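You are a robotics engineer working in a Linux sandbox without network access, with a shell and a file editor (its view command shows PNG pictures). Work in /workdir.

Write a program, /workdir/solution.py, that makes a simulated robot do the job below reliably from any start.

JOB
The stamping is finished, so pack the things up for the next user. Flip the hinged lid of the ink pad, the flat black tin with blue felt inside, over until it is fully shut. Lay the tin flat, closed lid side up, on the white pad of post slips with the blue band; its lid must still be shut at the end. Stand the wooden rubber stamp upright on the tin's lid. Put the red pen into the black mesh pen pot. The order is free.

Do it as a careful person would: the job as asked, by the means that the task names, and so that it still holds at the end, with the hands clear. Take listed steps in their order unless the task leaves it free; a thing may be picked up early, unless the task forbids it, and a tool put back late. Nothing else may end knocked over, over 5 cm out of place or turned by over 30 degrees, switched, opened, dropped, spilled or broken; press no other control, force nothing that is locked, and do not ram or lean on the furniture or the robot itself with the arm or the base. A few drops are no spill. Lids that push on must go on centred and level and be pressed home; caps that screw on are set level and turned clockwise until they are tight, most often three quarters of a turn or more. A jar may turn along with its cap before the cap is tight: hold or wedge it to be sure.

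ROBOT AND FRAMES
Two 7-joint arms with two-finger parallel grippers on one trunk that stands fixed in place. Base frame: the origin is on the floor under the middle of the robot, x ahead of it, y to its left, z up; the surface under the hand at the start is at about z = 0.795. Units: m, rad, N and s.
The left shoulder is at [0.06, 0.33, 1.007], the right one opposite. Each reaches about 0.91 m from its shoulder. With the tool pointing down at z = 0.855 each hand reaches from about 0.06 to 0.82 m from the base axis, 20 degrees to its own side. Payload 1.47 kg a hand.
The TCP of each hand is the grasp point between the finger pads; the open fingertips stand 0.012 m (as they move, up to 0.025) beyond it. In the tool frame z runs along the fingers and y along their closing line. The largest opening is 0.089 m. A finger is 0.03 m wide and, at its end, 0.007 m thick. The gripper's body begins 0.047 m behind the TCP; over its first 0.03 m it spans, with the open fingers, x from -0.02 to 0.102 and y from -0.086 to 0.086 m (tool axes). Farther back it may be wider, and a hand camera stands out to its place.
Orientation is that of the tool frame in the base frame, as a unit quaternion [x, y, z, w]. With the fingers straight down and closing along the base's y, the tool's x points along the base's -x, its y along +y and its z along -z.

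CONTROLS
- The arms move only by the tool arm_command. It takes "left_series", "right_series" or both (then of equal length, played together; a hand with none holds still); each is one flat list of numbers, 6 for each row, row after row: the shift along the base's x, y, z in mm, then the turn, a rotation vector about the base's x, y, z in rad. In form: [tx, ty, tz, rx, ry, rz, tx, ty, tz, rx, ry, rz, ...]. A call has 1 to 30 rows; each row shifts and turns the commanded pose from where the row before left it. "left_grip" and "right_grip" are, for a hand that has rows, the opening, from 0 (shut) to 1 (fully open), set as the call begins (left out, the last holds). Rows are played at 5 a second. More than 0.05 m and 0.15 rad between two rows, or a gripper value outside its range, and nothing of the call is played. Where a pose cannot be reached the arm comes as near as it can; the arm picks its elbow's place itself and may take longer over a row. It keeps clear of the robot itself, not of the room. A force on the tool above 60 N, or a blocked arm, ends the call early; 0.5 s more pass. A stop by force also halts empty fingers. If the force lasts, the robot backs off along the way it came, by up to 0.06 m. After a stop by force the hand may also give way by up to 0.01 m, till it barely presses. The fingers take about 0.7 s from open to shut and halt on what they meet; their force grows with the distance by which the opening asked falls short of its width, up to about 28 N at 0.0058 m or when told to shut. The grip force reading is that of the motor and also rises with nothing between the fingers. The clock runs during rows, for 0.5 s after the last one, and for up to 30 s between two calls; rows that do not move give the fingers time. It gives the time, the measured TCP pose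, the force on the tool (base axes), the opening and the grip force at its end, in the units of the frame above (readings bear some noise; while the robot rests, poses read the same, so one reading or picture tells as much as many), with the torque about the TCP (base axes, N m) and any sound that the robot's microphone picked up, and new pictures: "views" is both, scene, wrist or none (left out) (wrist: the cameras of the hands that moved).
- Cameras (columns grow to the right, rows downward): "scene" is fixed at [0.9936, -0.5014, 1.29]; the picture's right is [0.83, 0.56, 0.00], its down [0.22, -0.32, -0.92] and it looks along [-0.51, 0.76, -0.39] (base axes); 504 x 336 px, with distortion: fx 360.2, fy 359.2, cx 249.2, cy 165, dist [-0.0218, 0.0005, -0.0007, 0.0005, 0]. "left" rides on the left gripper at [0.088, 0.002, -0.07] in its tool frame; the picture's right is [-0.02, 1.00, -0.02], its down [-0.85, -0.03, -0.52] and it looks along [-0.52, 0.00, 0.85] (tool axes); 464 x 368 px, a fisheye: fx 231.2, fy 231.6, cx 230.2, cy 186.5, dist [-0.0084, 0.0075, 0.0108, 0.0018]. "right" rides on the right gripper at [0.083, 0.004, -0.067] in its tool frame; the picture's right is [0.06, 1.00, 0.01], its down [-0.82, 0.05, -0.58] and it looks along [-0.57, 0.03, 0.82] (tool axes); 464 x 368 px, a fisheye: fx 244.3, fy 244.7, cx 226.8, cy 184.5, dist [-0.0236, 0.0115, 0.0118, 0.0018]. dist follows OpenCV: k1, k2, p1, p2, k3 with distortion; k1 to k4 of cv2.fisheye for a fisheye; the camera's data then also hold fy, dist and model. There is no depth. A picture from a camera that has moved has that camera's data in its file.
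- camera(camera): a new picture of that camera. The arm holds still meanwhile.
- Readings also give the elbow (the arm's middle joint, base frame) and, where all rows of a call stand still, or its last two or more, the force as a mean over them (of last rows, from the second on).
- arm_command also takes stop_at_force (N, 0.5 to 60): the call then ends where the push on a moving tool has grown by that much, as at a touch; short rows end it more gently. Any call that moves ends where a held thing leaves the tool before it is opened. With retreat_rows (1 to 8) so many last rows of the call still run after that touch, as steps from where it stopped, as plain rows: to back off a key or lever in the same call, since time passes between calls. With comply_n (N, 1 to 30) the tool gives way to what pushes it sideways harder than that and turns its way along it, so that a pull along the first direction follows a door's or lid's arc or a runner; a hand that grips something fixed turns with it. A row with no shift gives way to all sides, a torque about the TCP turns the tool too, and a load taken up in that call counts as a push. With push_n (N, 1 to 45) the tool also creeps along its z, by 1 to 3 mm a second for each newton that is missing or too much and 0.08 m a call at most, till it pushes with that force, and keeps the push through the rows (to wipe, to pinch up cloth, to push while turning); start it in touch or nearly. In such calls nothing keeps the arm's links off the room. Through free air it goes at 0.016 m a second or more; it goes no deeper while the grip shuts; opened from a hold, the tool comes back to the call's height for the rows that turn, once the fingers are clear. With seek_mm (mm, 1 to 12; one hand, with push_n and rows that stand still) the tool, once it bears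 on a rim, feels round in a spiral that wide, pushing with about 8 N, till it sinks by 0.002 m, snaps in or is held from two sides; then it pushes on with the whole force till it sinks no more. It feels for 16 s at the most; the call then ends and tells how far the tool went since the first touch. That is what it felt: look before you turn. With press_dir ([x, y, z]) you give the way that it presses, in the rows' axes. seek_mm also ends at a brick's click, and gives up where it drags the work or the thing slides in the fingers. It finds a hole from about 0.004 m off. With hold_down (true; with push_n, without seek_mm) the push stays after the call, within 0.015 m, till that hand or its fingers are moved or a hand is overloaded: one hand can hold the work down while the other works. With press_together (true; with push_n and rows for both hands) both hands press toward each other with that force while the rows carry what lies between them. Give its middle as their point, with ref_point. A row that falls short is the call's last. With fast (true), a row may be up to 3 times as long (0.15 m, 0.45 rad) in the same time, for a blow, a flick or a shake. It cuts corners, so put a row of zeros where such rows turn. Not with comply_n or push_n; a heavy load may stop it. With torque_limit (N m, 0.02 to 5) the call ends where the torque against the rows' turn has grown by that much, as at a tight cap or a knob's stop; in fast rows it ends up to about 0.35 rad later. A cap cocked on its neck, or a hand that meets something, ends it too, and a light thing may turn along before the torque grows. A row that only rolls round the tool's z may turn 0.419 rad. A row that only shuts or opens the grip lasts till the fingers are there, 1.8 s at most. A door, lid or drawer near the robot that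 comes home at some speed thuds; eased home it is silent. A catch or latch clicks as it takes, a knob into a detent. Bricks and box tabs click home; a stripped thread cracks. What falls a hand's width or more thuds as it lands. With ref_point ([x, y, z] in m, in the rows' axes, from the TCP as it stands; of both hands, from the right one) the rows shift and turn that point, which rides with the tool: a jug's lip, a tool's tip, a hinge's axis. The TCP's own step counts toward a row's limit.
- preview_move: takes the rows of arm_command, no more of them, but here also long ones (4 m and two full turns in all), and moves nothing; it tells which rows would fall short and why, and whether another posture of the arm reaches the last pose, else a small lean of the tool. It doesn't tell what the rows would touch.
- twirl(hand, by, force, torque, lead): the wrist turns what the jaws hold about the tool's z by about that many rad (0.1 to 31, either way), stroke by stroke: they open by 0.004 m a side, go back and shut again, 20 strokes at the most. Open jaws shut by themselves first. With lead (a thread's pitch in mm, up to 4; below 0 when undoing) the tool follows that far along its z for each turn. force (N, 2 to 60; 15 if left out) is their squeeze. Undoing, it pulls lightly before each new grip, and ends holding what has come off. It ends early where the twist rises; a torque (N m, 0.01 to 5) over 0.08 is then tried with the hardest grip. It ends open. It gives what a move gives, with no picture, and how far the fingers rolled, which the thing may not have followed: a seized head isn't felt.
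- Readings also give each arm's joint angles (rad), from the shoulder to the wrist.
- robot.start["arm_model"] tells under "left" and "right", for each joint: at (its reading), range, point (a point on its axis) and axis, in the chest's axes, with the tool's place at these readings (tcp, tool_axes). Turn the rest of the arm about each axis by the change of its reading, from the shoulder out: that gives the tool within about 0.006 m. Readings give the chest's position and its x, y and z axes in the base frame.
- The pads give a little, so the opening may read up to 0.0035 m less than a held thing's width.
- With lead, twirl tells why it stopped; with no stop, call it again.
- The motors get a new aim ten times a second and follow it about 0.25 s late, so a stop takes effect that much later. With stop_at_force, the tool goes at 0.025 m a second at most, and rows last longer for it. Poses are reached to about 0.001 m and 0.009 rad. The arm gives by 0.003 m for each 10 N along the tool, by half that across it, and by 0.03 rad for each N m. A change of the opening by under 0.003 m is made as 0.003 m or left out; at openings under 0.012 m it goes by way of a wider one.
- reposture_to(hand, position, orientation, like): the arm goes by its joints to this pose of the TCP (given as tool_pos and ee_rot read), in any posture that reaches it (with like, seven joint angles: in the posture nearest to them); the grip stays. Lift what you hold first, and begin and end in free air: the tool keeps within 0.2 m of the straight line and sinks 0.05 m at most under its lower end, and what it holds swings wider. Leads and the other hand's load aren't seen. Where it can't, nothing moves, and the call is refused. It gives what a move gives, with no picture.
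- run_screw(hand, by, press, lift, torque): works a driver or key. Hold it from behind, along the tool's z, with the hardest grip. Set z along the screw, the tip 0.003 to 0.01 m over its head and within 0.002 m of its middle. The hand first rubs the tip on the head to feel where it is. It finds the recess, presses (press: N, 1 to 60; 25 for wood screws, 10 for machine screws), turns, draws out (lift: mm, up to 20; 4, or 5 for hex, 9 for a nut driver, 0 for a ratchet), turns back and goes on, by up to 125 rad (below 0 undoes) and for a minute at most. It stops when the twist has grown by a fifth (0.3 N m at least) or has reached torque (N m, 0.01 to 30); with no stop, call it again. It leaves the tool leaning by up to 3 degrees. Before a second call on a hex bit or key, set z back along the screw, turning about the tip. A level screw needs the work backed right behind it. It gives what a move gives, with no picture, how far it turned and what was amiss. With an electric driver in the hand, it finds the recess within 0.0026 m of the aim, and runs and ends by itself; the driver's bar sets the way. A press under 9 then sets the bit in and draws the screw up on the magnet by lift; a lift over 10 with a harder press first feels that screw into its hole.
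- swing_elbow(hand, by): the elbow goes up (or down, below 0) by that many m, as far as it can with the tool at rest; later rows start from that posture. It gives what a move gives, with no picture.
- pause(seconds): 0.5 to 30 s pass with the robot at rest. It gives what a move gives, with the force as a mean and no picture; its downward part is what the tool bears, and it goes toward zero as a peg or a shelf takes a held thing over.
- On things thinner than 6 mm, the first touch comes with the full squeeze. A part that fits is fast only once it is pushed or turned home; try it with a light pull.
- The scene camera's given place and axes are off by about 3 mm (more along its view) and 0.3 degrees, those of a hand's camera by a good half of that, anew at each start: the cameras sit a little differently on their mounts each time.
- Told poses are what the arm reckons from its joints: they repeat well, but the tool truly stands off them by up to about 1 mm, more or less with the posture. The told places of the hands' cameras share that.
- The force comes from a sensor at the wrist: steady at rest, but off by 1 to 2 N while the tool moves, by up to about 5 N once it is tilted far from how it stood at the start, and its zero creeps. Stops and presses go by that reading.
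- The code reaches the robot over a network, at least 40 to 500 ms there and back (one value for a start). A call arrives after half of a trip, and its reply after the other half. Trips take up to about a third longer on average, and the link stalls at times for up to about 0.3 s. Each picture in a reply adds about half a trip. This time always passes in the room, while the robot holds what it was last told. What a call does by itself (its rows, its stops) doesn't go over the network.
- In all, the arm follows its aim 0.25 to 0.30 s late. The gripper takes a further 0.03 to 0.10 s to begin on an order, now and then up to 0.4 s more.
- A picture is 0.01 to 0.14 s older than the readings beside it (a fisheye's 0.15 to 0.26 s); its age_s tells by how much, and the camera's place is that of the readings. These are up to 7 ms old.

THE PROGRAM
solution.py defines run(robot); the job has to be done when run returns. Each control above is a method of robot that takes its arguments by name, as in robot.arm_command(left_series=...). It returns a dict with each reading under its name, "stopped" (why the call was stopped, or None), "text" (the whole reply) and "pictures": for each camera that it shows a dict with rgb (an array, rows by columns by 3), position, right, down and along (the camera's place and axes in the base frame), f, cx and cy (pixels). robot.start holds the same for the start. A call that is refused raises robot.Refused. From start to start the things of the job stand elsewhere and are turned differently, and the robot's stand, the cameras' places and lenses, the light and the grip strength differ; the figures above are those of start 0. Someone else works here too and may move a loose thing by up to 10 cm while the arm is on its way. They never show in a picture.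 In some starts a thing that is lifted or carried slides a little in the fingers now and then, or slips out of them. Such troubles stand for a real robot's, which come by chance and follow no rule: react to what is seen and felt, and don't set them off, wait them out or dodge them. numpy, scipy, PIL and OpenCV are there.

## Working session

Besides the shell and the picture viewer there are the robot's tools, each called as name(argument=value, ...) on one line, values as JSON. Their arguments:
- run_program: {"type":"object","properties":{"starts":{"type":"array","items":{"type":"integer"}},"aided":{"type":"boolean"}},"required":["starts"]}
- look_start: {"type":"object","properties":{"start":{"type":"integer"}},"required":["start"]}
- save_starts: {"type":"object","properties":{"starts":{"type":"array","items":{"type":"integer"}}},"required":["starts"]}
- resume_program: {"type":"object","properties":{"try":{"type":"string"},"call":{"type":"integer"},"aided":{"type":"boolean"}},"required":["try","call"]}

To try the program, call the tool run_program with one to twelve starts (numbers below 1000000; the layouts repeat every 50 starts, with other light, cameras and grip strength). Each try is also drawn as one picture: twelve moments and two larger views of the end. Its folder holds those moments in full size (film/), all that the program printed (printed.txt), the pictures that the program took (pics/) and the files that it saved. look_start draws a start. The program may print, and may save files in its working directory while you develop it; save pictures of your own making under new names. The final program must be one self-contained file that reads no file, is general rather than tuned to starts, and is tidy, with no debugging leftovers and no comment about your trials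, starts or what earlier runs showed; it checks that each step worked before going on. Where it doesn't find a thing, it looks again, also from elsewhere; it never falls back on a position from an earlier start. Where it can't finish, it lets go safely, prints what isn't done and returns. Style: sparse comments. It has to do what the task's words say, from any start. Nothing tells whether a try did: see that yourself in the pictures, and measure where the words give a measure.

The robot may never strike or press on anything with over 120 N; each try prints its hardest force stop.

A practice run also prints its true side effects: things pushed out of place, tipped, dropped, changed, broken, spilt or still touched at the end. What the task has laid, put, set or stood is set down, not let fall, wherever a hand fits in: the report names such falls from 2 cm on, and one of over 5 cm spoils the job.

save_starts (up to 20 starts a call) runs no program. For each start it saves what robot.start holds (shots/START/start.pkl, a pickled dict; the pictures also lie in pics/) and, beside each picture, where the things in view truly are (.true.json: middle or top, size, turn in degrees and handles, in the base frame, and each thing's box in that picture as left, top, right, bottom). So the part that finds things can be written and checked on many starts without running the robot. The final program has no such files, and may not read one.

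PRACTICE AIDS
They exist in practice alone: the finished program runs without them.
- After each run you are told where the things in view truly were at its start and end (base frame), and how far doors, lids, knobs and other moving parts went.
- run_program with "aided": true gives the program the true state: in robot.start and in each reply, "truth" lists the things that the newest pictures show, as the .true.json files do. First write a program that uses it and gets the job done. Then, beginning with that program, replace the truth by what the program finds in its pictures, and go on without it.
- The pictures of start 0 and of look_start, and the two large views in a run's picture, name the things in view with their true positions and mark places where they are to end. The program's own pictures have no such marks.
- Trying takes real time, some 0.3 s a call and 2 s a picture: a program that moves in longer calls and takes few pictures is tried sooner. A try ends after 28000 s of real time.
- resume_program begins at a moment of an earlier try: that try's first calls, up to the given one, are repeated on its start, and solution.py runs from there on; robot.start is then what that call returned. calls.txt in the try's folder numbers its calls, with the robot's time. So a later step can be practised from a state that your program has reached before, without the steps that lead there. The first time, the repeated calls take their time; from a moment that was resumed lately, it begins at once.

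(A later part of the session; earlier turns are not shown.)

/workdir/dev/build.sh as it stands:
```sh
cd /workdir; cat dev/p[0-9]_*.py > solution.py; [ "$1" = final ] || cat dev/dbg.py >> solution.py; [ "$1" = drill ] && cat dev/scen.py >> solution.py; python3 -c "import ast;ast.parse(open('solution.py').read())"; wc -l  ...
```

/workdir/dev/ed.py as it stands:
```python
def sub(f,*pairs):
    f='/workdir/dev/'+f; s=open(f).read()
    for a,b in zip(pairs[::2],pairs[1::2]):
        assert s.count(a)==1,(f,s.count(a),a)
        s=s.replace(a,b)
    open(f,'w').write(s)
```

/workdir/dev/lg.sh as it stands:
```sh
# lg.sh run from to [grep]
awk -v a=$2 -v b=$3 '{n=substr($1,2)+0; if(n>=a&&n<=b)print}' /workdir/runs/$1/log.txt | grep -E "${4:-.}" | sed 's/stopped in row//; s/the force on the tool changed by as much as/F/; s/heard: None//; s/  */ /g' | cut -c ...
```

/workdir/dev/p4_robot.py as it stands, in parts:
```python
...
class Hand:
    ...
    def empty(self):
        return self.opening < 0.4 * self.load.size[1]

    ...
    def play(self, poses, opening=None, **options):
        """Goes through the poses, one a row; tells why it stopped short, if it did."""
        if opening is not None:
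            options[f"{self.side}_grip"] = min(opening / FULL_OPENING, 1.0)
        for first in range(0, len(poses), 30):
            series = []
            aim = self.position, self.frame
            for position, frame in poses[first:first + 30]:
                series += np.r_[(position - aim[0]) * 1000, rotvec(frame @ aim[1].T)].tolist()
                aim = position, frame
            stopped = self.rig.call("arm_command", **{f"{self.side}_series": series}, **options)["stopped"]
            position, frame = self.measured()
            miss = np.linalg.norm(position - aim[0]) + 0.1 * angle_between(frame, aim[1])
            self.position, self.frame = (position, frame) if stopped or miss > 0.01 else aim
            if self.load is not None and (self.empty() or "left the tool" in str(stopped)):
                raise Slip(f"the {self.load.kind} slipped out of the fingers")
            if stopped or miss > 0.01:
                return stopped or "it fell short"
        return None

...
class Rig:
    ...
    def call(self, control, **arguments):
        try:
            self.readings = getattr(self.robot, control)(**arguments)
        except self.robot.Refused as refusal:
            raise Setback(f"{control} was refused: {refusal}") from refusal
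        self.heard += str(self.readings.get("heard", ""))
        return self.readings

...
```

```bash
cd /workdir/dev && python3 - <<'E'
from ed import sub
sub('p4_robot.py','''            if self.load is not None and (self.empty() or "left the tool" in str(stopped)):
                raise Slip''','''            if "left the tool" in str(stopped):
                self.rig.call("pause", seconds=1.0)
            if self.load is not None and self.empty():
                raise Slip''')
E
cat p5_desk.py p6_plan.py
```

```text
BEARERS = {"tin": ["pad"], "stamp": ["pad", "tin"], "pen": ["pad", "tin"]}


def lookup(chart, points):
    """Values of a chart of the desk under the points."""
    rows = np.clip(((points[..., 0] - AREA_X[0]) / 0.005).round().astype(int), 0, len(AREA_X) - 1)
    columns = np.clip(((points[..., 1] - AREA_Y[0]) / 0.005).round().astype(int), 0, len(AREA_Y) - 1)
    return chart[rows, columns]


def depth_inside(mask):
    inside, outside = (cv2.distanceTransform(part.astype(np.uint8), cv2.DIST_L2, 5) for part in (mask, ~mask))
    return (inside - outside) * 0.005


class Desk:
    """What is known of the desk and of the things on it."""

    def __init__(self, height, shoulders):
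        self.height, self.height_error = height, 0.008
        self.shoulders = shoulders
        self.things, self.sizes = {}, {}
        self.bare = np.zeros((len(AREA_X), len(AREA_Y)), bool)
        self.room = None

    def bearers(self, kind):
        """The flat things on which a thing of this kind might lie."""
        return [self.things[each] for each in BEARERS.get(kind, []) if each in self.things]

    def support(self, kind, spot):
        return max((thing.at(UP)[2] for thing in self.bearers(kind) if thing.covers(spot)), default=self.height)

    def riders(self, base):
        return [thing for kind, thing in self.things.items()
                if base.kind in BEARERS.get(kind, []) and base.covers(thing.skin(), -0.002).any()]

    def freedom(self, thing, shift, yaw):
        """How freely a thing is fitted: over the edge of another it may lie aslant, and a known size stays."""
        aslant = any(0 < base.covers(thing.skin(), 0.003).mean() < 1 and not base.covers(thing.middle, -0.015)
                     for base in self.bearers(thing.kind))
        sizes = {"scale": 0.015, "shape": 0.01} if thing.kind in self.sizes else {}
        return spread(shift, max(self.height_error, 0.004 * aslant), 0.08 * aslant, yaw, **sizes)

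    def find(self, kind, views, anywhere=False):
        """Looks for a thing where it was, then round about or anywhere."""
        known = self.things.get(kind)
        best = replace(usual(kind), size=self.sizes.get(kind, usual(kind).size))
        model, spots, covered = best, [], False
        if known:
            covered = bool(self.riders(known))
            views = [view.without(self.riders(known)) for view in views]
            known = known.resting(known.middle, known.frame, self.support(kind, known.middle))
            best = best_of(fit(known, views, self.freedom(known, 0.006, 0.1), reach) for reach in (0.012, 0.002))
            if best.score < SURE:
                spots = [known.middle * [1, 1, 0]] + blob_spots(kind, views, self.height, 3, [known.middle], 0.16)
        if anywhere and not covered and best.score < PLAIN:
            spots += blob_spots(kind, views, self.height, 6, self.shoulders, 0.97)
        found = search(model, views, spots, lambda spot: self.support(kind, spot),
                       lambda thing: self.freedom(thing, 0.02, 0.3))
        unlikely = covered or (known and np.linalg.norm(found.middle - known.middle) > 0.3)
        if found.score > max(best.score + 0.05, SURE if unlikely else LIKELY):
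            best = found
        elif covered and kind == "pad" and best.score < SURE:
            best = replace(known, score=SURE)
        if known and kind == "tin" and best.lid < 0.2 and abs(wrap(best.yaw - known.yaw)) > np.pi / 2:
            best = replace(best, frame=best.frame @ rot(UP * np.pi))
        return replace(best, size=self.sizes.get(kind, best.size))

    def follow(self, kind, views):
        """Brings a thing's place up to date; gives how far it had moved."""
        thing = self.find(kind, views)
        if thing.score < LIKELY:
            raise Setback(f"the {kind} can't be made out where it was")
        moved = moved_by(thing, self.things[kind])
        self.things[kind] = thing
        return moved

    def pen_in_pot(self):
        pen, pot = self.things.get("pen"), self.things.get("pot")
        return bool(pen and pot and pot.covers(pen.middle) and not pen.upright)

    def lying_or_leaning(self, pen, views):
        """Chooses between the pen as it was fitted and one that stands in the pot; from one side they look alike."""
        pot = self.things["pot"]
        if pen.upright and np.linalg.norm(pot.local(pen.skin())[:, :2], axis=1).min() < pot.size[0] / 2 - 0.008:
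            pen = replace(pen, score=0.0)
        if pen.score >= (PLAIN if self.pen_in_pot() else SURE):
            return pen
        return best_of([pen, leaning_pen(pen, pot, views)])

    def survey(self, views, scores):
        """Takes over the place of each thing that these pictures show better than its score so far."""
        for kind in 2 * ["stamp", "tin", "pad", "pot", "pen"]:
            if scores[kind] >= SURE:
                continue
            thing = self.find(kind, views, anywhere=True)
            if kind == "pen" and "pot" in self.things:
                thing = self.lying_or_leaning(thing, views)
            if thing.score >= max(LIKELY, scores[kind]):
                self.things[kind], scores[kind] = thing, thing.score
            if thing.score >= SURE and self.height_error < 0.002:
                self.sizes.setdefault(kind, thing.size)

    def set_height(self, height, error):
        for kind, thing in self.things.items():
            self.things[kind] = thing.resting(thing.middle, thing.frame, height)
        self.height, self.height_error = height, error

    def chart(self, views):
        """Notes where the desk is bare, and how much room a hand has to whatever else stands about."""
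        points = grid(AREA_X, AREA_Y, self.height)
        for view in views:
            rgb, seen = view.sample(points)
            shade = cv2.GaussianBlur(np.log(rgb + 0.01), (0, 0), 1.0)
            ripple = cv2.morphologyEx(shade, cv2.MORPH_GRADIENT, np.ones((3, 3))).max(2)
            tint = np.abs(shade[..., 0] - shade[..., 2])
            plain = seen & (ripple < 0.08) & (tint < 0.2) & (np.abs(shade[..., 1]) < 0.35)
            _, labels, stats, _ = cv2.connectedComponentsWithStats(plain.astype(np.uint8), connectivity=4)
            if len(stats) > 1:
                self.bare |= labels == 1 + stats[1:, cv2.CC_STAT_AREA].argmax()
        corners = [thing.corners() for thing in self.things.values()] + [each + DRUM * 0.07 for each in self.shoulders]
        among = outside_hull(points[..., :2], hull_of(np.vstack(corners)[:, :2])) < 0.04
        self.room = depth_inside(self.bare | among)

    def trespass(self, spheres):
        """How far each set of spheres gets, low down, beyond what is known to be clear."""
        low = spheres[..., 2] - spheres[..., 3] < self.height + 0.25
        return np.where(low, spheres[..., 3] - lookup(self.room, spheres), -1.0).max(-1)

    def free_spots(self, radius, but=None):
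        """Spots among the things where the desk is bare all round."""
        points = grid(AREA_X[::6], AREA_Y[::6], self.height).reshape(-1, 3)
        corners = np.array([thing.middle for thing in self.things.values()])[:, :2]
        free = lookup(depth_inside(self.bare), points) > radius
        free &= outside_hull(points[:, :2], hull_of((corners[:, None] + DRUM[::6, :2] * 0.12).reshape(-1, 2))) < 0
        for kind, thing in self.things.items():
            free &= (kind == but) | (thing.distance(points) > radius + 0.03)
        return points[free]


TIP_GAP = 0.001


@dataclass
class Grasp:
    """How a thing lies in the tool's frame; for a low one, the heights between which the fingertips must get."""
    load: Thing
    opening: float = 0.0
    cost: float = 0.0
    floor: float = None
    limit: float = None

    def lowest_pose(self, thing):
        """Where the tool comes down to while the fingers are still open."""
        position, frame = tool_pose(self.load, thing)
        if self.floor is not None:
            position -= UP * (tip_height(position, frame, self.opening) - self.floor)
        return position, frame


@dataclass
class Plan:
    hand: Hand
    grasp: Grasp
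    goal: Thing
    cost: float
    final: bool = True


def tip_pose(point, yaw, pitch, opening):
    """The tool pose that has the lowest edge of the fingertips at point."""
    frame = tool_frame(yaw, pitch)
    edge = FINGER_HALF_WIDTH * np.sin(pitch)
    return point + heading(yaw) * edge + UP * abs(edge) - frame[:, 2] * fingertip(opening), frame


def tip_height(position, frame, opening):
    return position[2] - np.abs(frame[2]) @ [FINGER_HALF_WIDTH, opening / 2 + FINGER_THICKNESS, fingertip(opening)]


def grasps(thing, bearers):
    """Ways to take hold of a thing as it lies, with the fingertips down on the desk or on one of the bearers."""
    width, ways = thing.size[1], []
    floors = [thing.bottom] + [base.top for base in bearers
                               if base.top > thing.bottom + 0.003 and base.covers(thing.middle, 0.1)]

    def add_low(point, overlap, yaw, pitch, openings, cost, lean=0.0):
        limit = point[2] - overlap - abs(np.sin(lean)) * (width / 2 + FINGER_THICKNESS)
        for floor, opening in product(floors, openings):
            if floor < limit:
                position, frame = tip_pose(np.r_[point[:2], floor], yaw, pitch, width - 0.002)
                turn = rot(heading(yaw) * lean)
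                position, frame = point + turn @ (position - point), turn @ frame
                position += frame[:, 2] * (floor + TIP_GAP - tip_height(position, frame, width - 0.002)) / frame[2, 2]
                extra = 0.6 * (opening < openings[0]) + 0.3 * (floor > floors[0])
                ways.append(Grasp(seen_from(thing, position, frame), opening, cost + extra, floor, limit))

    if thing.kind == "tin":
        for yaw, pitch, back in product(thing.yaw + TWO_WAYS, (0.0, 0.25, 0.45, 0.6, 0.75, 0.9), (0.0, 0.012, 0.024)):
            add_low(thing.middle - heading(yaw) * back, 0.002, yaw, pitch, [FULL_OPENING],
                    1.5 * pitch ** 2 + 0.3 * pitch + 40 * back)
    elif thing.kind == "pen":
        pitches = (-0.3, -0.15, 0.0, 0.2, 0.4, 0.6, 0.85)
        for yaw, pitch, along in product(thing.yaw + TWO_WAYS, pitches, (-0.34, 0.0, 0.32)):
            add_low(thing.at([along, 0, 0.5]), 0.0015, yaw, pitch, [0.04, 0.024], 3 * pitch ** 2 + 0.5 * (along > 0))
    elif thing.upright:
        for turn, pitch in product(ALL_ROUND, (0.0, 0.3, 0.55, 0.8, 1.05)):
            frame = tool_frame(thing.yaw + turn, pitch)
            load = seen_from(thing, thing.at(KNOB) - frame[:, 2] * 0.007, frame)
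            ways.append(Grasp(load, 0.075, 0.7 * pitch ** 2 + 0.5 * abs(np.sin(turn))))
    else:
        for yaw, pitch, lean in product(thing.lie + TWO_WAYS, (-0.35, -0.2, 0.0, 0.3, 0.6, 0.85), (0.0, 0.35, -0.35)):
            add_low(thing.at(KNOB), 0.004, yaw, pitch, [0.06, 0.046], pitch ** 2 + 3 * abs(lean), lean)
    return ways


def goals_on(thing, base):
    """Poses of a thing on top of base, with their costs: best square to it, centred and not jutting out."""
    goals = []
    for turn, shift in product(ALL_ROUND, ((0, 0), (0.1, 0), (-0.1, 0), (0, 0.1), (0, -0.1))):
        goal = replace(thing, position=base.at([*shift, 1]), frame=rot(UP * (base.yaw + turn)))
        foot = base.local(goal.at(BOX[::2] * [0.5, 0.5, 0]))
        jut = max((np.abs(foot[:, :2]) - base.size[:2] / 2).max(), 0)
        askew = abs(np.sin(turn)) + 0.5 * abs(np.sin(2 * turn))
        goals.append((goal, 100 * jut + (1.2 if thing.kind == "tin" else 0.3) * askew + 0.8 * any(shift)))
    return goals


def goals_in(pen, pot):
    """Poses of the pen standing on the pot's floor, on either end, leaning a little."""
    goals = []
    for yaw, end, lean in product(ALL_ROUND, (-1, 1), (-0.35, -0.2, 0.0, 0.2, 0.35)):
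        goal = pen.resting(pot.middle, rot(UP * yaw) @ rot([0, end * np.pi / 2 + lean, 0]), pot.position[2] + 0.003)
        axis = goal.frame[:, 0]
        shift = axis * (goal.middle[2] - pot.middle[2]) / axis[2] * [1, 1, 0]
        goals.append((replace(goal, position=goal.position + shift), 3 * lean ** 2))
    return goals


def release_opening(load):
    return min(load.size[1] + 0.028, FULL_OPENING)


class Planner:
    def __init__(self, rig, desk):
        self.rig, self.desk = rig, desk
        self.eye = np.array(rig.robot.start["pictures"]["scene"]["position"])
        self.parked = {}
        self.balked = {hand: [] for hand in rig.hands}

    def body(self, hand, positions, frames, opening):
        postures, reached = hand.chain.inverse(positions, frames)
        arm = arm_spheres(hand.chain.forward(postures)[2])
        return np.concatenate([place_spheres(hand_spheres(opening), positions, frames), arm], 1), postures, reached

    def parking(self, hand):
        """A pose out of the way of the other hand and of the scene camera, and the arm's spheres there."""
        if hand not in self.parked:
            choices = list(product((0.8, 1.2, 0.4, 1.6, 0.0), (0.3, 0.42), (0.32, 0.45)))
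            positions = np.array([np.r_[hand.chain.shoulder[:2], self.desk.height + height]
                                  + heading(hand.outward * bearing) * radius for bearing, radius, height in choices])
            frames = np.array([tool_frame(hand.outward * bearing) for bearing, _, _ in choices])
            spheres = self.body(hand, positions, frames, FULL_OPENING)[0]
            offsets = spheres[..., :3] - self.eye
            hidden = 0.03 * np.arange(len(choices))
            for thing in self.desk.things.values():
                sight = unit(thing.middle - self.eye)
                ahead = np.maximum(offsets @ sight, 0)
                miss = np.linalg.norm(offsets - ahead[..., None] * sight, axis=2) - spheres[..., 3]
                hidden += (miss < 0.02 + 0.08 * ahead).any(1)
            best = hidden.argmin()
            self.parked[hand] = positions[best], frames[best], spheres[best]
        return self.parked[hand]

    def strain(self, hand, poses, opening, ignore=(), fingers_on=None):
        """What each tool pose costs in posture and tightness; infinite if it can't be had."""
        positions, frames = stacked(poses)
        spheres, postures, possible = self.body(hand, positions, frames, opening)
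        middles, radii = spheres[..., :3], spheres[0, :, 3]
        finger = np.arange(len(radii)) < FINGER_SPHERES
        gaps = np.where(finger, 1.0, middles[..., 2] - self.desk.height)
        for kind, thing in self.desk.things.items():
            if kind not in ignore:
                upon = (kind in ("pad", "tin")) & (middles[..., 2] - radii > thing.top - 0.003)
                gaps = np.minimum(gaps, np.where(finger & (upon | (kind == fingers_on)), 1.0, thing.distance(middles)))
        gaps = np.minimum(gaps, np.where(middles[..., 2] < hand.chain.shoulder[2],
                                         np.linalg.norm((middles - hand.chain.shoulder)[..., :2], axis=2) - 0.08, 1.0))
        bulky = radii > 0.02
        others = self.parking(self.rig.other(hand))[2][bulky]
        apart = np.linalg.norm(middles[:, bulky, None] - others[:, :3], axis=3) - others[:, 3]
        gaps[:, bulky] = np.minimum(gaps[:, bulky], apart.min(2) - 0.04)
        slack = ((gaps - radii) / np.where(radii > 0.04, 0.05, 0.02)).min(1)
        cost = 2.5 * (1 - np.clip(slack, 0, 1)) ** 2 + np.clip(25 * self.desk.trespass(spheres), 0, 2.0)
        cost += ramp(-postures[:, 3], -0.95, -0.58) + 1.5 * ramp(np.abs(postures[:, 6]), 1.5, 3.0) ** 2
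        cost += 0.3 * np.abs(postures[:, 4]) + 0.8 * np.abs(postures[:, 2]) + 0.05 * np.abs(postures[:, 6])
        for position, frame in self.balked[hand]:
            unlike = np.linalg.norm((positions - position)[:, :2], axis=1)
            cost += 2 * ramp(-unlike - 0.05 * np.linalg.norm(frames - frame, axis=(1, 2)), -0.04, -0.005)
        return np.where(possible & (slack > 0.15), cost, np.inf)

    def clearance(self, thing):
        """How far a thing would be from the others, leaving aside those that bear it."""
        others = [other for other in self.desk.things.values()
                  if other.kind != thing.kind and other.top > thing.bottom + 0.003]
        skin = thing.skin()
        return min((other.distance(skin).min() for other in others), default=1.0)

    def best_pair(self, hand, ways, goals):
        """The cheapest plan from grasps whose own costs are settled."""
        goals = [(goal, cost) for goal, cost in goals if self.clearance(goal) > 0.005]
        pairs = []
        for grasp, (goal, cost) in product(ways, goals):
            position, frame = tool_pose(grasp.load, goal)
            if frame[2, 2] < -0.1 and np.linalg.norm(position - 0.247 * frame[:, 2] - hand.chain.shoulder) < 0.725:
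                pairs.append((grasp.cost + cost + 0.5 * (1 + frame[2, 2]), grasp, goal, (position, frame)))
        pairs.sort(key=lambda pair: pair[0])
        best = Plan(hand, None, None, np.inf)
        for first in range(0, len(pairs), 300):
            costs, ways, targets, poses = zip(*pairs[first:first + 300])
            if costs[0] > best.cost - 0.1:
                break
            costs = costs + self.strain(hand, poses, release_opening(targets[0]), [targets[0].kind])
            if costs.min() < best.cost:
                best = Plan(hand, ways[costs.argmin()], targets[costs.argmin()], costs.min())
        return best

    def goal_for_load(self, hand, goals):
        return self.best_pair(hand, [Grasp(hand.load)], goals).goal

    def direct(self, thing, goals):
        """The best way for one hand to take a thing to one of its goals."""
        plans, ways = [], grasps(thing, self.desk.bearers(thing.kind))
        ignore = [] if thing is self.desk.things[thing.kind] else [thing.kind]
        for hand in self.rig.hands:
            usable = []
            for opening in {grasp.opening for grasp in ways}:
                alike = [grasp for grasp in ways if grasp.opening == opening]
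                poses = [grasp.lowest_pose(thing) for grasp in alike]
                strains = self.strain(hand, poses, opening, ignore, fingers_on=thing.kind)
                positions, frames = stacked(poses)
                strains[~hand.chain.inverse(positions + UP * 0.04, frames)[1]] = np.inf
                usable += [replace(grasp, cost=grasp.cost + strain) for grasp, strain in zip(alike, strains)
                           if strain < np.inf]
            plans.append(self.best_pair(hand, usable, goals))
        return min(plans, key=lambda plan: plan.cost)

    def stopovers(self, thing, towards):
        """Poses on the bare desk from which the hand nearest to towards can take a thing on."""
        hand = min(self.rig.hands, key=lambda hand: np.linalg.norm(towards - hand.chain.shoulder))
        spots = self.desk.free_spots(thing.size[0] / 2 + 0.025, thing.kind)
        costs = 4 * np.abs(np.linalg.norm((spots - hand.chain.shoulder)[:, :2], axis=1) - 0.55)
        costs += np.linalg.norm(spots - thing.middle, axis=1)
        for other in self.desk.things.values():
            costs += (other.kind != thing.kind) * ramp(-other.distance(spots), -0.16, -0.08)
        ways = [(rot(UP * turn), 0.8 * abs(np.sin(turn))) for turn in ALL_ROUND[::3]]
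        if thing.kind == "stamp" and not thing.upright:
            ways += [(rot(UP * (turn - thing.lie)) @ thing.frame, 2.5 + np.cos(turn)) for turn in ALL_ROUND[::3]]
        turns = [rot(UP * bearing) for bearing in hand.chain.bearing(spots)]
        return [(thing.resting(spots[index], turns[index] @ frame, self.desk.height), costs[index] + cost)
                for index in np.argsort(costs)[:60] for frame, cost in ways]

    def aside(self, thing, towards):
        return replace(self.direct(thing, self.stopovers(thing, towards)), final=False)

    def transfer(self, thing, goals):
        """The next carry of a thing: straight to a goal or, if that is awkward, to a stopover."""
        plan = self.direct(thing, goals)
        if plan.cost > 2.5:
            first = self.aside(thing, goals[0][0].middle)
            if first.cost < np.inf:
                onward = self.direct(first.goal, goals).cost
                if first.cost + 0.8 + (onward if first.goal.upright else min(onward, 4.0)) < plan.cost:
                    return first
        return plan

    def way_out(self, thing):
        """The shift that best slides a thing into the open and towards the robot, or None."""
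        shifts, costs = [None], [99.0]
        start = min(self.clearance(thing), 0.005) - 0.001
        for yaw, length in product(ALL_ROUND, (0.04, 0.07, 0.1)):
            path = [replace(thing, position=thing.position + heading(yaw) * step)
                    for step in np.linspace(0.01, length, 5)]
            if min(map(self.clearance, path)) > start:
                shifts.append(heading(yaw) * length)
                reach = min(np.linalg.norm((path[-1].middle - shoulder)[:2]) for shoulder in self.desk.shoulders)
                on_desk = lookup(self.desk.bare, path[-1].skin()) | (thing.distance(path[-1].skin()) < 0.025)
                costs.append(4 * abs(reach - 0.5) - 40 * min(self.clearance(path[-1]), 0.06) - 10 * on_desk.mean())
        return shifts[np.argmin(costs)]

    def vantage(self, hand, view, thing):
        """A nearby pose from which the hand's camera sees a thing past the fingers and the load."""
        view = view.seen_from(hand.position, hand.frame)
        lean = split_frame(hand.frame)[0]
        poses = [(hand.position + heading(yaw) * away + UP * higher, rot(-upright * lean) @ hand.frame)
                 for yaw, away, higher, upright in product(ALL_ROUND[::2], (0.07, 0.13, 0.2), (0.02, 0.08), (0, 0.5))]
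        costs = self.strain(hand, poses, hand.opening)
        points = thing.at(ball_points(40) * 0.6 + UP * 0.5)
        for index, (position, frame) in enumerate(poses):
            if self.clearance(placed(hand.load, position - UP * 0.02, frame)) < 0.02:
                costs[index] = np.inf
            costs[index] += 8 * (1 - view.sample((points - position) @ frame)[1].mean())
            costs[index] += 5 * np.linalg.norm(position - hand.position) + angle_between(frame, hand.frame)
        if costs.min() == np.inf:
            raise Setback(f"the {hand.side} hand can't get a view of the {thing.kind}")
        return poses[costs.argmin()]

    def route(self, hand, position, frame):
        """Rows to a pose that keep the arm and its load above whatever lies on the way."""
        chain, step = hand.chain, 0.04 if hand.load is None else 0.025
        leans = [split_frame(each)[0] for each in (hand.frame, frame)]
        rolls = chain.roll(hand.position, hand.frame), chain.roll(position, frame)
        swing = abs(rolls[1] - rolls[0]) + np.linalg.norm(leans[1] - leans[0])
        shares = np.linspace(0, 1, 2 + int(max(np.linalg.norm(position - hand.position) / step, swing / 0.11)))
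        positions = hand.position + np.outer(shares, position - hand.position)
        offsets = (positions - chain.shoulder) * [1, 1, 0]
        radii = np.linalg.norm(offsets, axis=1)
        positions += unit(offsets) * np.maximum(min(radii[0], radii[-1], 0.4) - radii, 0)[:, None]
        frames = np.array([rot(leans[0] + share * (leans[1] - leans[0]))
                           @ tool_frame(chain.bearing(point) + rolls[0] + share * (rolls[1] - rolls[0]))
                           for share, point in zip(shares, positions)])
        spheres = self.body(hand, positions, frames, FULL_OPENING)[0]
        if hand.load is not None:
            corners = np.c_[hand.load.corners(), np.zeros(len(hand.load.corners()))]
            spheres = np.concatenate([spheres, place_spheres(corners, positions, frames)], 1)
        ground = np.where(lookup(self.desk.room, spheres) < spheres[..., 3], 0.06, 0.015) + self.desk.height
        for thing in self.desk.things.values():
            reach = np.linalg.norm((thing.corners() - thing.middle)[:, :2], axis=1).max()
            near = np.linalg.norm(spheres[..., :2] - thing.middle[:2], axis=2) < reach + spheres[..., 3] + 0.06
            ground = np.maximum(ground, near * thing.top)
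        needed = positions[:, 2] + (ground + 0.025 + spheres[..., 3] - spheres[..., 2]).max(1)
        heights = np.maximum(needed, positions[:, 2])
        heights = np.minimum(np.maximum.accumulate(heights), np.maximum.accumulate(heights[::-1])[::-1])
        rows = np.arange(len(shares))
        positions[:, 2] = (heights - 0.02 * np.abs(rows[:, None] - rows)).max(1)
        frames = np.concatenate([frames, [frame]])
        poses = list(zip(chain.within_reach([*positions, position], frames), frames))
        return (subdivided([(hand.position, hand.frame), poses[0]], step) + subdivided(poses[:-1], 0.048)
                + subdivided(poses[-2:], step))
```

```bash
cd /workdir && sh dev/build.sh && python3 dev/lint.py; wc -l solution.py
```

```text
1857 solution.py
unused local _call {'dt', 'control'}
unused local body {'self'}
unused local check_load {'self'}
line 1806 134
line 1823 133
line 1824 159
line 1826 154
line 1828 226
line 1830 145
line 1835 258
line 1841 156
line 1845 150
line 1848 142
1857 solution.py
```

run_program(starts=[135,150,151,152,153,154,155,156,157,158,159,160], aided=true)

```text
start 135: the program ran to its end; ended at 241 s after 117 calls; force stops 0; side effects: none; picture: runs/017_start135/film.png
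truly, at the start (base frame, m): ink pad lid middle [0.414, -0.144, 0.769], turned to 75.9 degrees (shut 0.0, open 179.0); ink pad middle [0.381, -0.144, 0.732], turned -91.0 degrees; pad of post slips middle [0.593, -0.01, 0.73], turned 175.0 degrees; rubber stamp middle [0.398, -0.009, 0.763], turned -134.0 degrees; pen middle [0.423, 0.226, 0.73], turned -162.0 degrees; pen pot middle [0.675, 0.198, 0.772], turned 153.0 degrees
truly, at the end (base frame, m): ink pad lid middle [0.596, -0.007, 0.748], turned to -0.0 degrees (shut 0.0, open 179.0); ink pad middle [0.596, -0.007, 0.741], turned -6.0 degrees; pad of post slips middle [0.593, -0.01, 0.73], turned 175.0 degrees; rubber stamp middle [0.595, -0.004, 0.786], turned 175.0 degrees; pen middle [0.68, 0.196, 0.784], turned 153.0 degrees; pen pot middle [0.675, 0.198, 0.772], turned 153.0 degrees; stapler arm middle [0.742, -0.461, 0.764], turned to -0.0 degrees (shut 0.0, open 9.0); stapler middle [0.742, -0.46, 0.741], turned -78.0 degrees
truly, parts that move: ink pad lid turns from 0 (shut) to 179 (open) degrees: 75.9 at the start, -0 to 75.9 on the way, -0 at the end; stapler arm turns from 0 (shut) to 9 (open) degrees: -0 at the start, -0 to -0 on the way, -0 at the end
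[66] Setback: the pen slipped out of the fingers.

start 150: the program ran to its end; ended at 222 s after 100 calls; force stops 0; side effects: none; picture: runs/017_start150/film.png
truly, at the start (base frame, m): ink pad lid middle [0.615, 0.056, 0.841], turned to 93.3 degrees (shut 0.0, open 179.0); ink pad middle [0.598, 0.01, 0.802], turned -20.0 degrees; pad of post slips middle [0.839, 0.179, 0.799], turned 81.0 degrees; rubber stamp middle [0.637, 0.156, 0.836], turned 69.0 degrees; pen middle [0.51, 0.527, 0.8], turned 60.0 degrees; pen pot middle [0.771, 0.559, 0.844], turned -42.0 degrees
truly, at the end (base frame, m): ink pad lid middle [0.839, 0.181, 0.819], turned to -0.0 degrees (shut 0.0, open 179.0); ink pad middle [0.839, 0.181, 0.812], turned -9.0 degrees; pad of post slips middle [0.839, 0.179, 0.799], turned 81.0 degrees; rubber stamp middle [0.84, 0.182, 0.862], turned -9.0 degrees; pen middle [0.775, 0.562, 0.856], turned -162.0 degrees; pen pot middle [0.771, 0.559, 0.844], turned -42.0 degrees; stapler arm middle [0.842, -0.329, 0.84], turned to -0.0 degrees (shut 0.0, open 9.0)
truly, parts that move: ink pad lid turns from 0 (shut) to 179 (open) degrees: 93.3 at the start, -0 to 93.3 on the way, -0 at the end; stapler arm turns from 0 (shut) to 9 (open) degrees: -0 at the start, -0 to -0 on the way, -0 at the end; cable flap turns from 0 (shut) to 105 (open) degrees: 70.4 at the start, 70.4 to 70.4 on the way, 70.4 at the end

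start 151: the program ran to its end; ended at 314 s after 138 calls; force stops 0; side effects: none; picture: runs/017_start151/film.png
truly, at the start (base frame, m): ink pad lid middle [0.45, -0.217, 0.766], turned to 80.0 degrees (shut 0.0, open 179.0); ink pad middle [0.462, -0.183, 0.729], turned 161.0 degrees; pad of post slips middle [0.699, -0.208, 0.727], turned 64.0 degrees; rubber stamp middle [0.461, 0.044, 0.76], turned 168.0 degrees; pen middle [0.663, 0.254, 0.727], turned 12.0 degrees; pen pot middle [0.761, -0.05, 0.771], turned 39.0 degrees
truly, at the end (base frame, m): ink pad lid middle [0.705, -0.205, 0.745], turned to -0.0 degrees (shut 0.0, open 179.0); ink pad middle [0.705, -0.205, 0.738], turned -117.0 degrees; pad of post slips middle [0.699, -0.208, 0.727], turned 64.0 degrees; rubber stamp middle [0.704, -0.205, 0.784], turned -117.0 degrees; pen middle [0.759, -0.056, 0.784], turned 99.0 degrees; pen pot middle [0.761, -0.051, 0.771], turned 38.0 degrees
truly, parts that move: ink pad lid turns from 0 (shut) to 179 (open) degrees: 80 at the start, -0 to 80 on the way, -0 at the end; cable flap turns from 0 (shut) to 105 (open) degrees: 101 at the start, 101 to 101 on the way, 101 at the end; stapler arm turns from 0 (shut) to 9 (open) degrees: -0 at the start, -0 to -0 on the way, -0 at the end
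[44] Setback: the tin slipped out of the fingers.

start 152: the program ran to its end; ended at 314 s after 141 calls; force stops 0; side effects: none; picture: runs/017_start152/film.png
truly, at the start (base frame, m): ink pad lid middle [0.496, -0.458, 0.854], turned to 74.4 degrees (shut 0.0, open 179.0); ink pad middle [0.502, -0.493, 0.814], turned 10.0 degrees; pad of post slips middle [0.707, -0.145, 0.812], turned -55.0 degrees; rubber stamp middle [0.442, -0.212, 0.848], turned 113.0 degrees; pen middle [0.613, 0.035, 0.813], turned -105.0 degrees; pen pot middle [0.625, 0.268, 0.863], turned 121.0 degrees
truly, at the end (base frame, m): ink pad lid middle [0.709, -0.146, 0.831], turned to -0.0 degrees (shut 0.0, open 179.0); ink pad middle [0.709, -0.146, 0.824], turned -55.0 degrees; pad of post slips middle [0.707, -0.145, 0.812], turned -55.0 degrees; rubber stamp middle [0.709, -0.148, 0.874], turned 125.0 degrees; pen middle [0.631, 0.269, 0.878], turned -178.0 degrees; pen pot middle [0.625, 0.268, 0.863], turned 121.0 degrees
truly, parts that move: ink pad lid turns from 0 (shut) to 179 (open) degrees: 74.4 at the start, -0 to 74.4 on the way, -0 at the end; stapler arm turns from 0 (shut) to 9 (open) degrees: -0 at the start, -0 to -0 on the way, -0 at the end
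[75] Setback: the pen slipped out of the fingers.
[115] Setback: the stamp slipped out of the fingers.

start 153: the program ran to its end; ended at 246 s after 109 calls; force stops 0; side effects: none; picture: runs/017_start153/film.png
truly, at the start (base frame, m): ink pad lid middle [0.835, -0.18, 0.769], turned to 93.5 degrees (shut 0.0, open 179.0); ink pad middle [0.791, -0.171, 0.733], turned -103.0 degrees; pad of post slips middle [0.771, 0.087, 0.73], turned 57.0 degrees; rubber stamp middle [0.462, -0.015, 0.764], turned 44.0 degrees; pen middle [0.56, 0.288, 0.731], turned -91.0 degrees; pen pot middle [0.821, 0.32, 0.774], turned -39.0 degrees
truly, at the end (base frame, m): ink pad lid middle [0.774, 0.087, 0.748], turned to -0.0 degrees (shut 0.0, open 179.0); ink pad middle [0.774, 0.087, 0.741], turned -123.0 degrees; pad of post slips middle [0.771, 0.087, 0.73], turned 57.0 degrees; rubber stamp middle [0.773, 0.091, 0.787], turned -34.0 degrees; pen middle [0.825, 0.324, 0.787], turned -172.0 degrees; pen pot middle [0.821, 0.32, 0.774], turned -39.0 degrees
truly, parts that move: ink pad lid turns from 0 (shut) to 179 (open) degrees: 93.5 at the start, -0 to 93.5 on the way, -0 at the end; stapler arm turns from 0 (shut) to 9 (open) degrees: -0 at the start, -0 to -0 on the way, -0 at the end; cable flap turns from 0 (shut) to 105 (open) degrees: 103.9 at the start, 103.9 to 103.9 on the way, 103.9 at the end
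[28] Setback: the right hand was held up: it fell short.

start 154: the program ran to its end; ended at 213 s after 95 calls; force stops 0; side effects: none; picture: runs/017_start154/film.png
truly, at the start (base frame, m): ink pad lid middle [0.553, -0.217, 0.826], turned to 91.7 degrees (shut 0.0, open 179.0); ink pad middle [0.523, -0.181, 0.787], turned -141.0 degrees; pad of post slips middle [0.457, 0.191, 0.785], turned -91.0 degrees; rubber stamp middle [0.351, 0.211, 0.82], turned -137.0 degrees; pen middle [0.292, -0.002, 0.786], turned 104.0 degrees; pen pot middle [0.648, 0.081, 0.835], turned -123.0 degrees
truly, at the end (base frame, m): ink pad lid middle [0.456, 0.196, 0.804], turned to -0.0 degrees (shut 0.0, open 179.0); ink pad middle [0.456, 0.196, 0.797], turned -76.0 degrees; pad of post slips middle [0.457, 0.191, 0.785], turned -91.0 degrees; rubber stamp middle [0.455, 0.198, 0.846], turned -76.0 degrees; pen middle [0.655, 0.079, 0.849], turned 156.0 degrees; pen pot middle [0.649, 0.081, 0.835], turned -123.0 degrees; stapler arm middle [0.749, -0.51, 0.823], turned to -0.0 degrees (shut 0.0, open 9.0)
truly, parts that move: ink pad lid turns from 0 (shut) to 179 (open) degrees: 91.7 at the start, -0 to 91.7 on the way, -0 at the end; stapler arm turns from 0 (shut) to 9 (open) degrees: -0 at the start, -0 to -0 on the way, -0 at the end; cable flap turns from 0 (shut) to 105 (open) degrees: 77.3 at the start, 77.3 to 77.3 on the way, 77.3 at the end

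start 155: the program ran to its end; ended at 281 s after 120 calls; force stops 0; side effects: none; picture: runs/017_start155/film.png
truly, at the start (base frame, m): ink pad lid middle [0.428, -0.29, 0.77], turned to 80.0 degrees (shut 0.0, open 179.0); ink pad middle [0.444, -0.322, 0.734], turned 27.0 degrees; pad of post slips middle [0.537, -0.125, 0.732], turned -178.0 degrees; rubber stamp middle [0.382, -0.165, 0.765], turned -127.0 degrees; pen middle [0.39, 0.016, 0.732], turned -37.0 degrees; pen pot middle [0.711, 0.103, 0.776], turned 129.0 degrees; stapler arm middle [0.674, -0.52, 0.766], turned to -0.0 degrees (shut 0.0, open 9.0)
truly, at the end (base frame, m): ink pad lid middle [0.538, -0.119, 0.749], turned to -0.0 degrees (shut 0.0, open 179.0); ink pad middle [0.538, -0.119, 0.743], turned 2.0 degrees; pad of post slips middle [0.537, -0.125, 0.732], turned -178.0 degrees; rubber stamp middle [0.537, -0.117, 0.788], turned -177.0 degrees; pen middle [0.721, 0.105, 0.789], turned -140.0 degrees; pen pot middle [0.714, 0.105, 0.776], turned 129.0 degrees; pen middle [0.494, -0.702, 0.732], turned -13.0 degrees; highlighter middle [0.464, -0.754, 0.736], turned -21.0 degrees; stapler arm middle [0.674, -0.52, 0.766], turned to -0.0 degrees (shut 0.0, open 9.0); stapler middle [0.675, -0.518, 0.743], turned -97.0 degrees
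truly, parts that move: ink pad lid turns from 0 (shut) to 179 (open) degrees: 80 at the start, -0 to 80 on the way, -0 at the end; stapler arm turns from 0 (shut) to 9 (open) degrees: -0 at the start, -0 to -0 on the way, -0 at the end; cable flap turns from 0 (shut) to 105 (open) degrees: 94.1 at the start, 94.1 to 94.1 on the way, 94.1 at the end
[68] Setback: the pen slipped out of the fingers.
[92] Setback: the pen slipped out of the fingers.

start 156: the program ran to its end; ended at 245 s after 101 calls; force stops 0; side effects: none; picture: runs/017_start156/film.png
truly, at the start (base frame, m): ink pad lid middle [0.649, -0.123, 0.723], turned to 93.7 degrees (shut 0.0, open 179.0); ink pad middle [0.61, -0.14, 0.689], turned -65.0 degrees; pad of post slips middle [0.491, 0.225, 0.687], turned 106.0 degrees; rubber stamp middle [0.576, 0.029, 0.718], turned -158.0 degrees; pen middle [0.753, 0.255, 0.687], turned 134.0 degrees; pen pot middle [0.506, 0.376, 0.729], turned -101.0 degrees
truly, at the end (base frame, m): ink pad lid middle [0.492, 0.228, 0.704], turned to -0.0 degrees (shut 0.0, open 179.0); ink pad middle [0.492, 0.228, 0.697], turned 106.0 degrees; pad of post slips middle [0.491, 0.225, 0.687], turned 106.0 degrees; rubber stamp middle [0.491, 0.234, 0.741], turned 104.0 degrees; pen middle [0.501, 0.381, 0.742], turned 165.0 degrees; pen pot middle [0.506, 0.376, 0.729], turned -101.0 degrees
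truly, parts that move: ink pad lid turns from 0 (shut) to 179 (open) degrees: 93.7 at the start, -0 to 93.7 on the way, -0 at the end; stapler arm turns from 0 (shut) to 9 (open) degrees: -0 at the start, -0 to -0 on the way, -0 at the end; cable flap turns from 0 (shut) to 105 (open) degrees: 92.5 at the start, 92.5 to 92.5 on the way, 92.5 at the end

start 157: the program ran to its end; ended at 274 s after 116 calls; force stops 1, the hardest at 64 N; side effects: none; picture: runs/017_start157/film.png
truly, at the start (base frame, m): ink pad lid middle [0.257, -0.502, 0.741], turned to 89.6 degrees (shut 0.0, open 179.0); ink pad middle [0.23, -0.532, 0.706], turned -43.0 degrees; pad of post slips middle [0.622, -0.603, 0.703], turned 57.0 degrees; rubber stamp middle [0.485, -0.286, 0.735], turned 8.0 degrees; pen middle [0.588, -0.104, 0.704], turned -16.0 degrees; pen pot middle [0.714, -0.234, 0.745], turned 154.0 degrees; pen middle [0.041, -0.91, 0.704], turned -51.0 degrees
truly, at the end (base frame, m): ink pad lid middle [0.625, -0.605, 0.72], turned to -0.0 degrees (shut 0.0, open 179.0); ink pad middle [0.625, -0.605, 0.714], turned 57.0 degrees; pad of post slips middle [0.622, -0.603, 0.703], turned 57.0 degrees; rubber stamp middle [0.624, -0.606, 0.758], turned 56.0 degrees; pen middle [0.718, -0.237, 0.758], turned -170.0 degrees; pen pot middle [0.713, -0.234, 0.745], turned 154.0 degrees
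truly, parts that move: ink pad lid turns from 0 (shut) to 179 (open) degrees: 89.6 at the start, -0 to 89.6 on the way, -0 at the end; stapler arm turns from 0 (shut) to 9 (open) degrees: -0 at the start, -0 to -0 on the way, -0 at the end; cable flap turns from 0 (shut) to 105 (open) degrees: 97.3 at the start, 97.3 to 97.3 on the way, 97.3 at the end
[64] Setback: the pen slipped out of the fingers.

start 158: the program ran to its end; ended at 270 s after 119 calls; force stops 0; side effects: none; picture: runs/017_start158/film.png
truly, at the start (base frame, m): ink pad lid middle [0.575, -0.596, 0.82], turned to 90.5 degrees (shut 0.0, open 179.0); ink pad middle [0.56, -0.553, 0.781], turned -161.0 degrees; pad of post slips middle [0.468, -0.165, 0.778], turned -36.0 degrees; rubber stamp middle [0.435, -0.293, 0.814], turned -170.0 degrees; pen middle [0.432, 0.024, 0.779], turned -87.0 degrees; pen pot middle [0.712, 0.06, 0.823], turned -177.0 degrees
truly, at the end (base frame, m): ink pad lid middle [0.47, -0.166, 0.798], turned to -0.0 degrees (shut 0.0, open 179.0); ink pad middle [0.47, -0.166, 0.79], turned 145.0 degrees; pad of post slips middle [0.468, -0.165, 0.778], turned -36.0 degrees; rubber stamp middle [0.465, -0.164, 0.84], turned 138.0 degrees; pen middle [0.724, 0.072, 0.844], turned -141.0 degrees; pen pot middle [0.712, 0.06, 0.823], turned -177.0 degrees
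truly, parts that move: ink pad lid turns from 0 (shut) to 179 (open) degrees: 90.5 at the start, -0 to 90.5 on the way, -0 at the end; stapler arm turns from 0 (shut) to 9 (open) degrees: -0 at the start, -0 to -0 on the way, -0 at the end; cable flap turns from 0 (shut) to 105 (open) degrees: 104.9 at the start, 104.9 to 104.9 on the way, 104.9 at the end
[66] Setback: the pen slipped out of the fingers.

start 159: the program ran to its end; ended at 252 s after 99 calls; force stops 0; side effects: none; picture: runs/017_start159/film.png
truly, at the start (base frame, m): ink pad lid middle [0.565, -0.313, 0.757], turned to 83.9 degrees (shut 0.0, open 179.0); ink pad middle [0.546, -0.346, 0.721], turned -30.0 degrees; pad of post slips middle [0.586, 0.108, 0.719], turned 69.0 degrees; rubber stamp middle [0.498, 0.158, 0.752], turned -95.0 degrees; pen middle [0.607, 0.397, 0.719], turned 148.0 degrees; pen pot middle [0.83, 0.074, 0.762], turned 86.0 degrees
truly, at the end (base frame, m): ink pad lid middle [0.586, 0.109, 0.737], turned to -0.0 degrees (shut 0.0, open 179.0); ink pad middle [0.586, 0.109, 0.73], turned -21.0 degrees; pad of post slips middle [0.586, 0.108, 0.719], turned 69.0 degrees; rubber stamp middle [0.586, 0.111, 0.775], turned -21.0 degrees; pen middle [0.837, 0.076, 0.775], turned 171.0 degrees; pen pot middle [0.83, 0.074, 0.762], turned 86.0 degrees
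truly, parts that move: ink pad lid turns from 0 (shut) to 179 (open) degrees: 83.9 at the start, -0 to 83.9 on the way, -0 at the end; stapler arm turns from 0 (shut) to 9 (open) degrees: -0 at the start, -0 to -0 on the way, -0 at the end; cable flap turns from 0 (shut) to 105 (open) degrees: 89.1 at the start, 89.1 to 89.1 on the way, 89.1 at the end

start 160: the program ran to its end; ended at 235 s after 96 calls; force stops 0; side effects: none; picture: runs/017_start160/film.png
truly, at the start (base frame, m): ink pad lid middle [0.543, -0.248, 0.764], turned to 80.0 degrees (shut 0.0, open 179.0); ink pad middle [0.515, -0.27, 0.728], turned -52.0 degrees; pad of post slips middle [0.749, 0.122, 0.725], turned -146.0 degrees; rubber stamp middle [0.49, 0.104, 0.758], turned 83.0 degrees; pen middle [0.603, 0.18, 0.726], turned 94.0 degrees; pen pot middle [0.877, 0.376, 0.768], turned -16.0 degrees
truly, at the end (base frame, m): ink pad lid middle [0.749, 0.127, 0.743], turned to -0.0 degrees (shut 0.0, open 179.0); ink pad middle [0.749, 0.127, 0.736], turned 34.0 degrees; pad of post slips middle [0.749, 0.122, 0.725], turned -146.0 degrees; rubber stamp middle [0.75, 0.128, 0.782], turned -147.0 degrees; pen middle [0.881, 0.38, 0.78], turned -161.0 degrees; pen pot middle [0.877, 0.376, 0.768], turned -16.0 degrees; stapler arm middle [0.796, -0.43, 0.76], turned to -0.0 degrees (shut 0.0, open 9.0); stapler middle [0.796, -0.429, 0.736], turned -100.0 degrees
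truly, parts that move: ink pad lid turns from 0 (shut) to 179 (open) degrees: 80 at the start, -0 to 80 on the way, -0 at the end; stapler arm turns from 0 (shut) to 9 (open) degrees: -0 at the start, -0 to -0 on the way, -0 at the end; cable flap turns from 0 (shut) to 105 (open) degrees: 92.2 at the start, 92.2 to 92.2 on the way, 92.2 at the end
```

```bash
cd /workdir && sh dev/lg.sh 017_start153 18 31 'stop|Setback|touch|STEP|plan'; sh dev/lg.sh 017_start157 0 199 'limit'; sh dev/lg.sh 017_start158 60 100 'stop|Setback|touch|STEP|plan|load|in pot'
```

```text
[23 62.9] stop: 7 (right hand): F [[0.7671, -0.1674, 0.7719]]
[24 64.1] stop: 3 (right hand): F [[0.7664, -0.168, 0.7719]]
[24 64.1] touch right 4.4 q [0.208, 0.92, 0.021, 1.339, -0.017, 0.579, 0.003]
[25 66.1] stop: 7 (right hand): F [[0.7672, -0.1674, 0.7716]]
[26 69.1] stop: 12 (right hand): F [[0.7709, -0.1666, 0.7719]]
[27 73.7] stop: None heard: click [[0.7792, -0.1647, 0.7675]]
[28 75.2] Setback: the right hand was held up: it fell short.
[64 147.4] stop: 3 (right hand): the force on the tool passed its limit at 64 [[0.546, -0.0898, 0.7355]]
[60 147.8] stop: 3 (right hand): F [[0.4292, 0.0711, 0.7995]]
[60 147.8] touch right -0.3 q [0.665, 0.546, 0.225, 1.792, -0.269, 0.942, -0.581]
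[65 153.7] stop: 4 (right hand): the held thing left the tool; the commanded [[0.4645, 0.0697, 0.8628]]
[66 155.3] Setback: the pen slipped out of the fingers.
[71 167.8] STEP pen missing []
[71 167.8] plan pen right final=True cost 1.09 (grasp 0.14) pitch -0.15->1.22 roll 0.74->-0.02 to [0.714 0.061 0.844] 0.8s
[79 186.5] stop: 8 (right hand): F [[0.4451, 0.0725, 0.7998]]
[80 187.8] stop: 4 (right hand): F [[0.4453, 0.0724, 0.7998]]
[80 187.8] touch right -0.1 q [0.649, 0.588, 0.225, 1.723, -0.267, 0.977, -0.539]
[86 197.9] load True pen sc 0.84 at [0.725 0.067 0.962] yaw -151 tilt 82 size [134.5 9.8 9.8] ERR [1. 0. 2.] yaw 0 tilt 85 0.0099
[88 200.4] load False pen sc 0.84 at [0.722 0.065 0.96 ] yaw -150 tilt 79 size [134.5 9.8 9.8] ERR [ 2. -1. 1.] yaw 0 tilt 82 0.0099
[90 209.5] stop: 11 (right hand): F [[0.7032, 0.0538, 0.901]]
[91 210.8] stop: 4 (right hand): F [[0.7032, 0.0538, 0.901]]
[91 210.8] touch right 5.2 q [0.829, 0.827, -0.435, 1.784, -0.209, -0.606, 0.463]
[98 225.5] in pot pen sc 1.00 at [0.729 0.074 0.842] yaw 40 tilt 69 size [134.5 9.8 9.8] ERR [ 5. 2. -2.] yaw 1 tilt 69
[98 225.5] STEP stamp missing []
[98 225.5] plan stamp right final=True cost 0.05 (grasp 0.00) pitch 0.00->0.00 roll 0.08->-0.99 to [ 0.469 -0.166 0.84 ] 0.6s
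```

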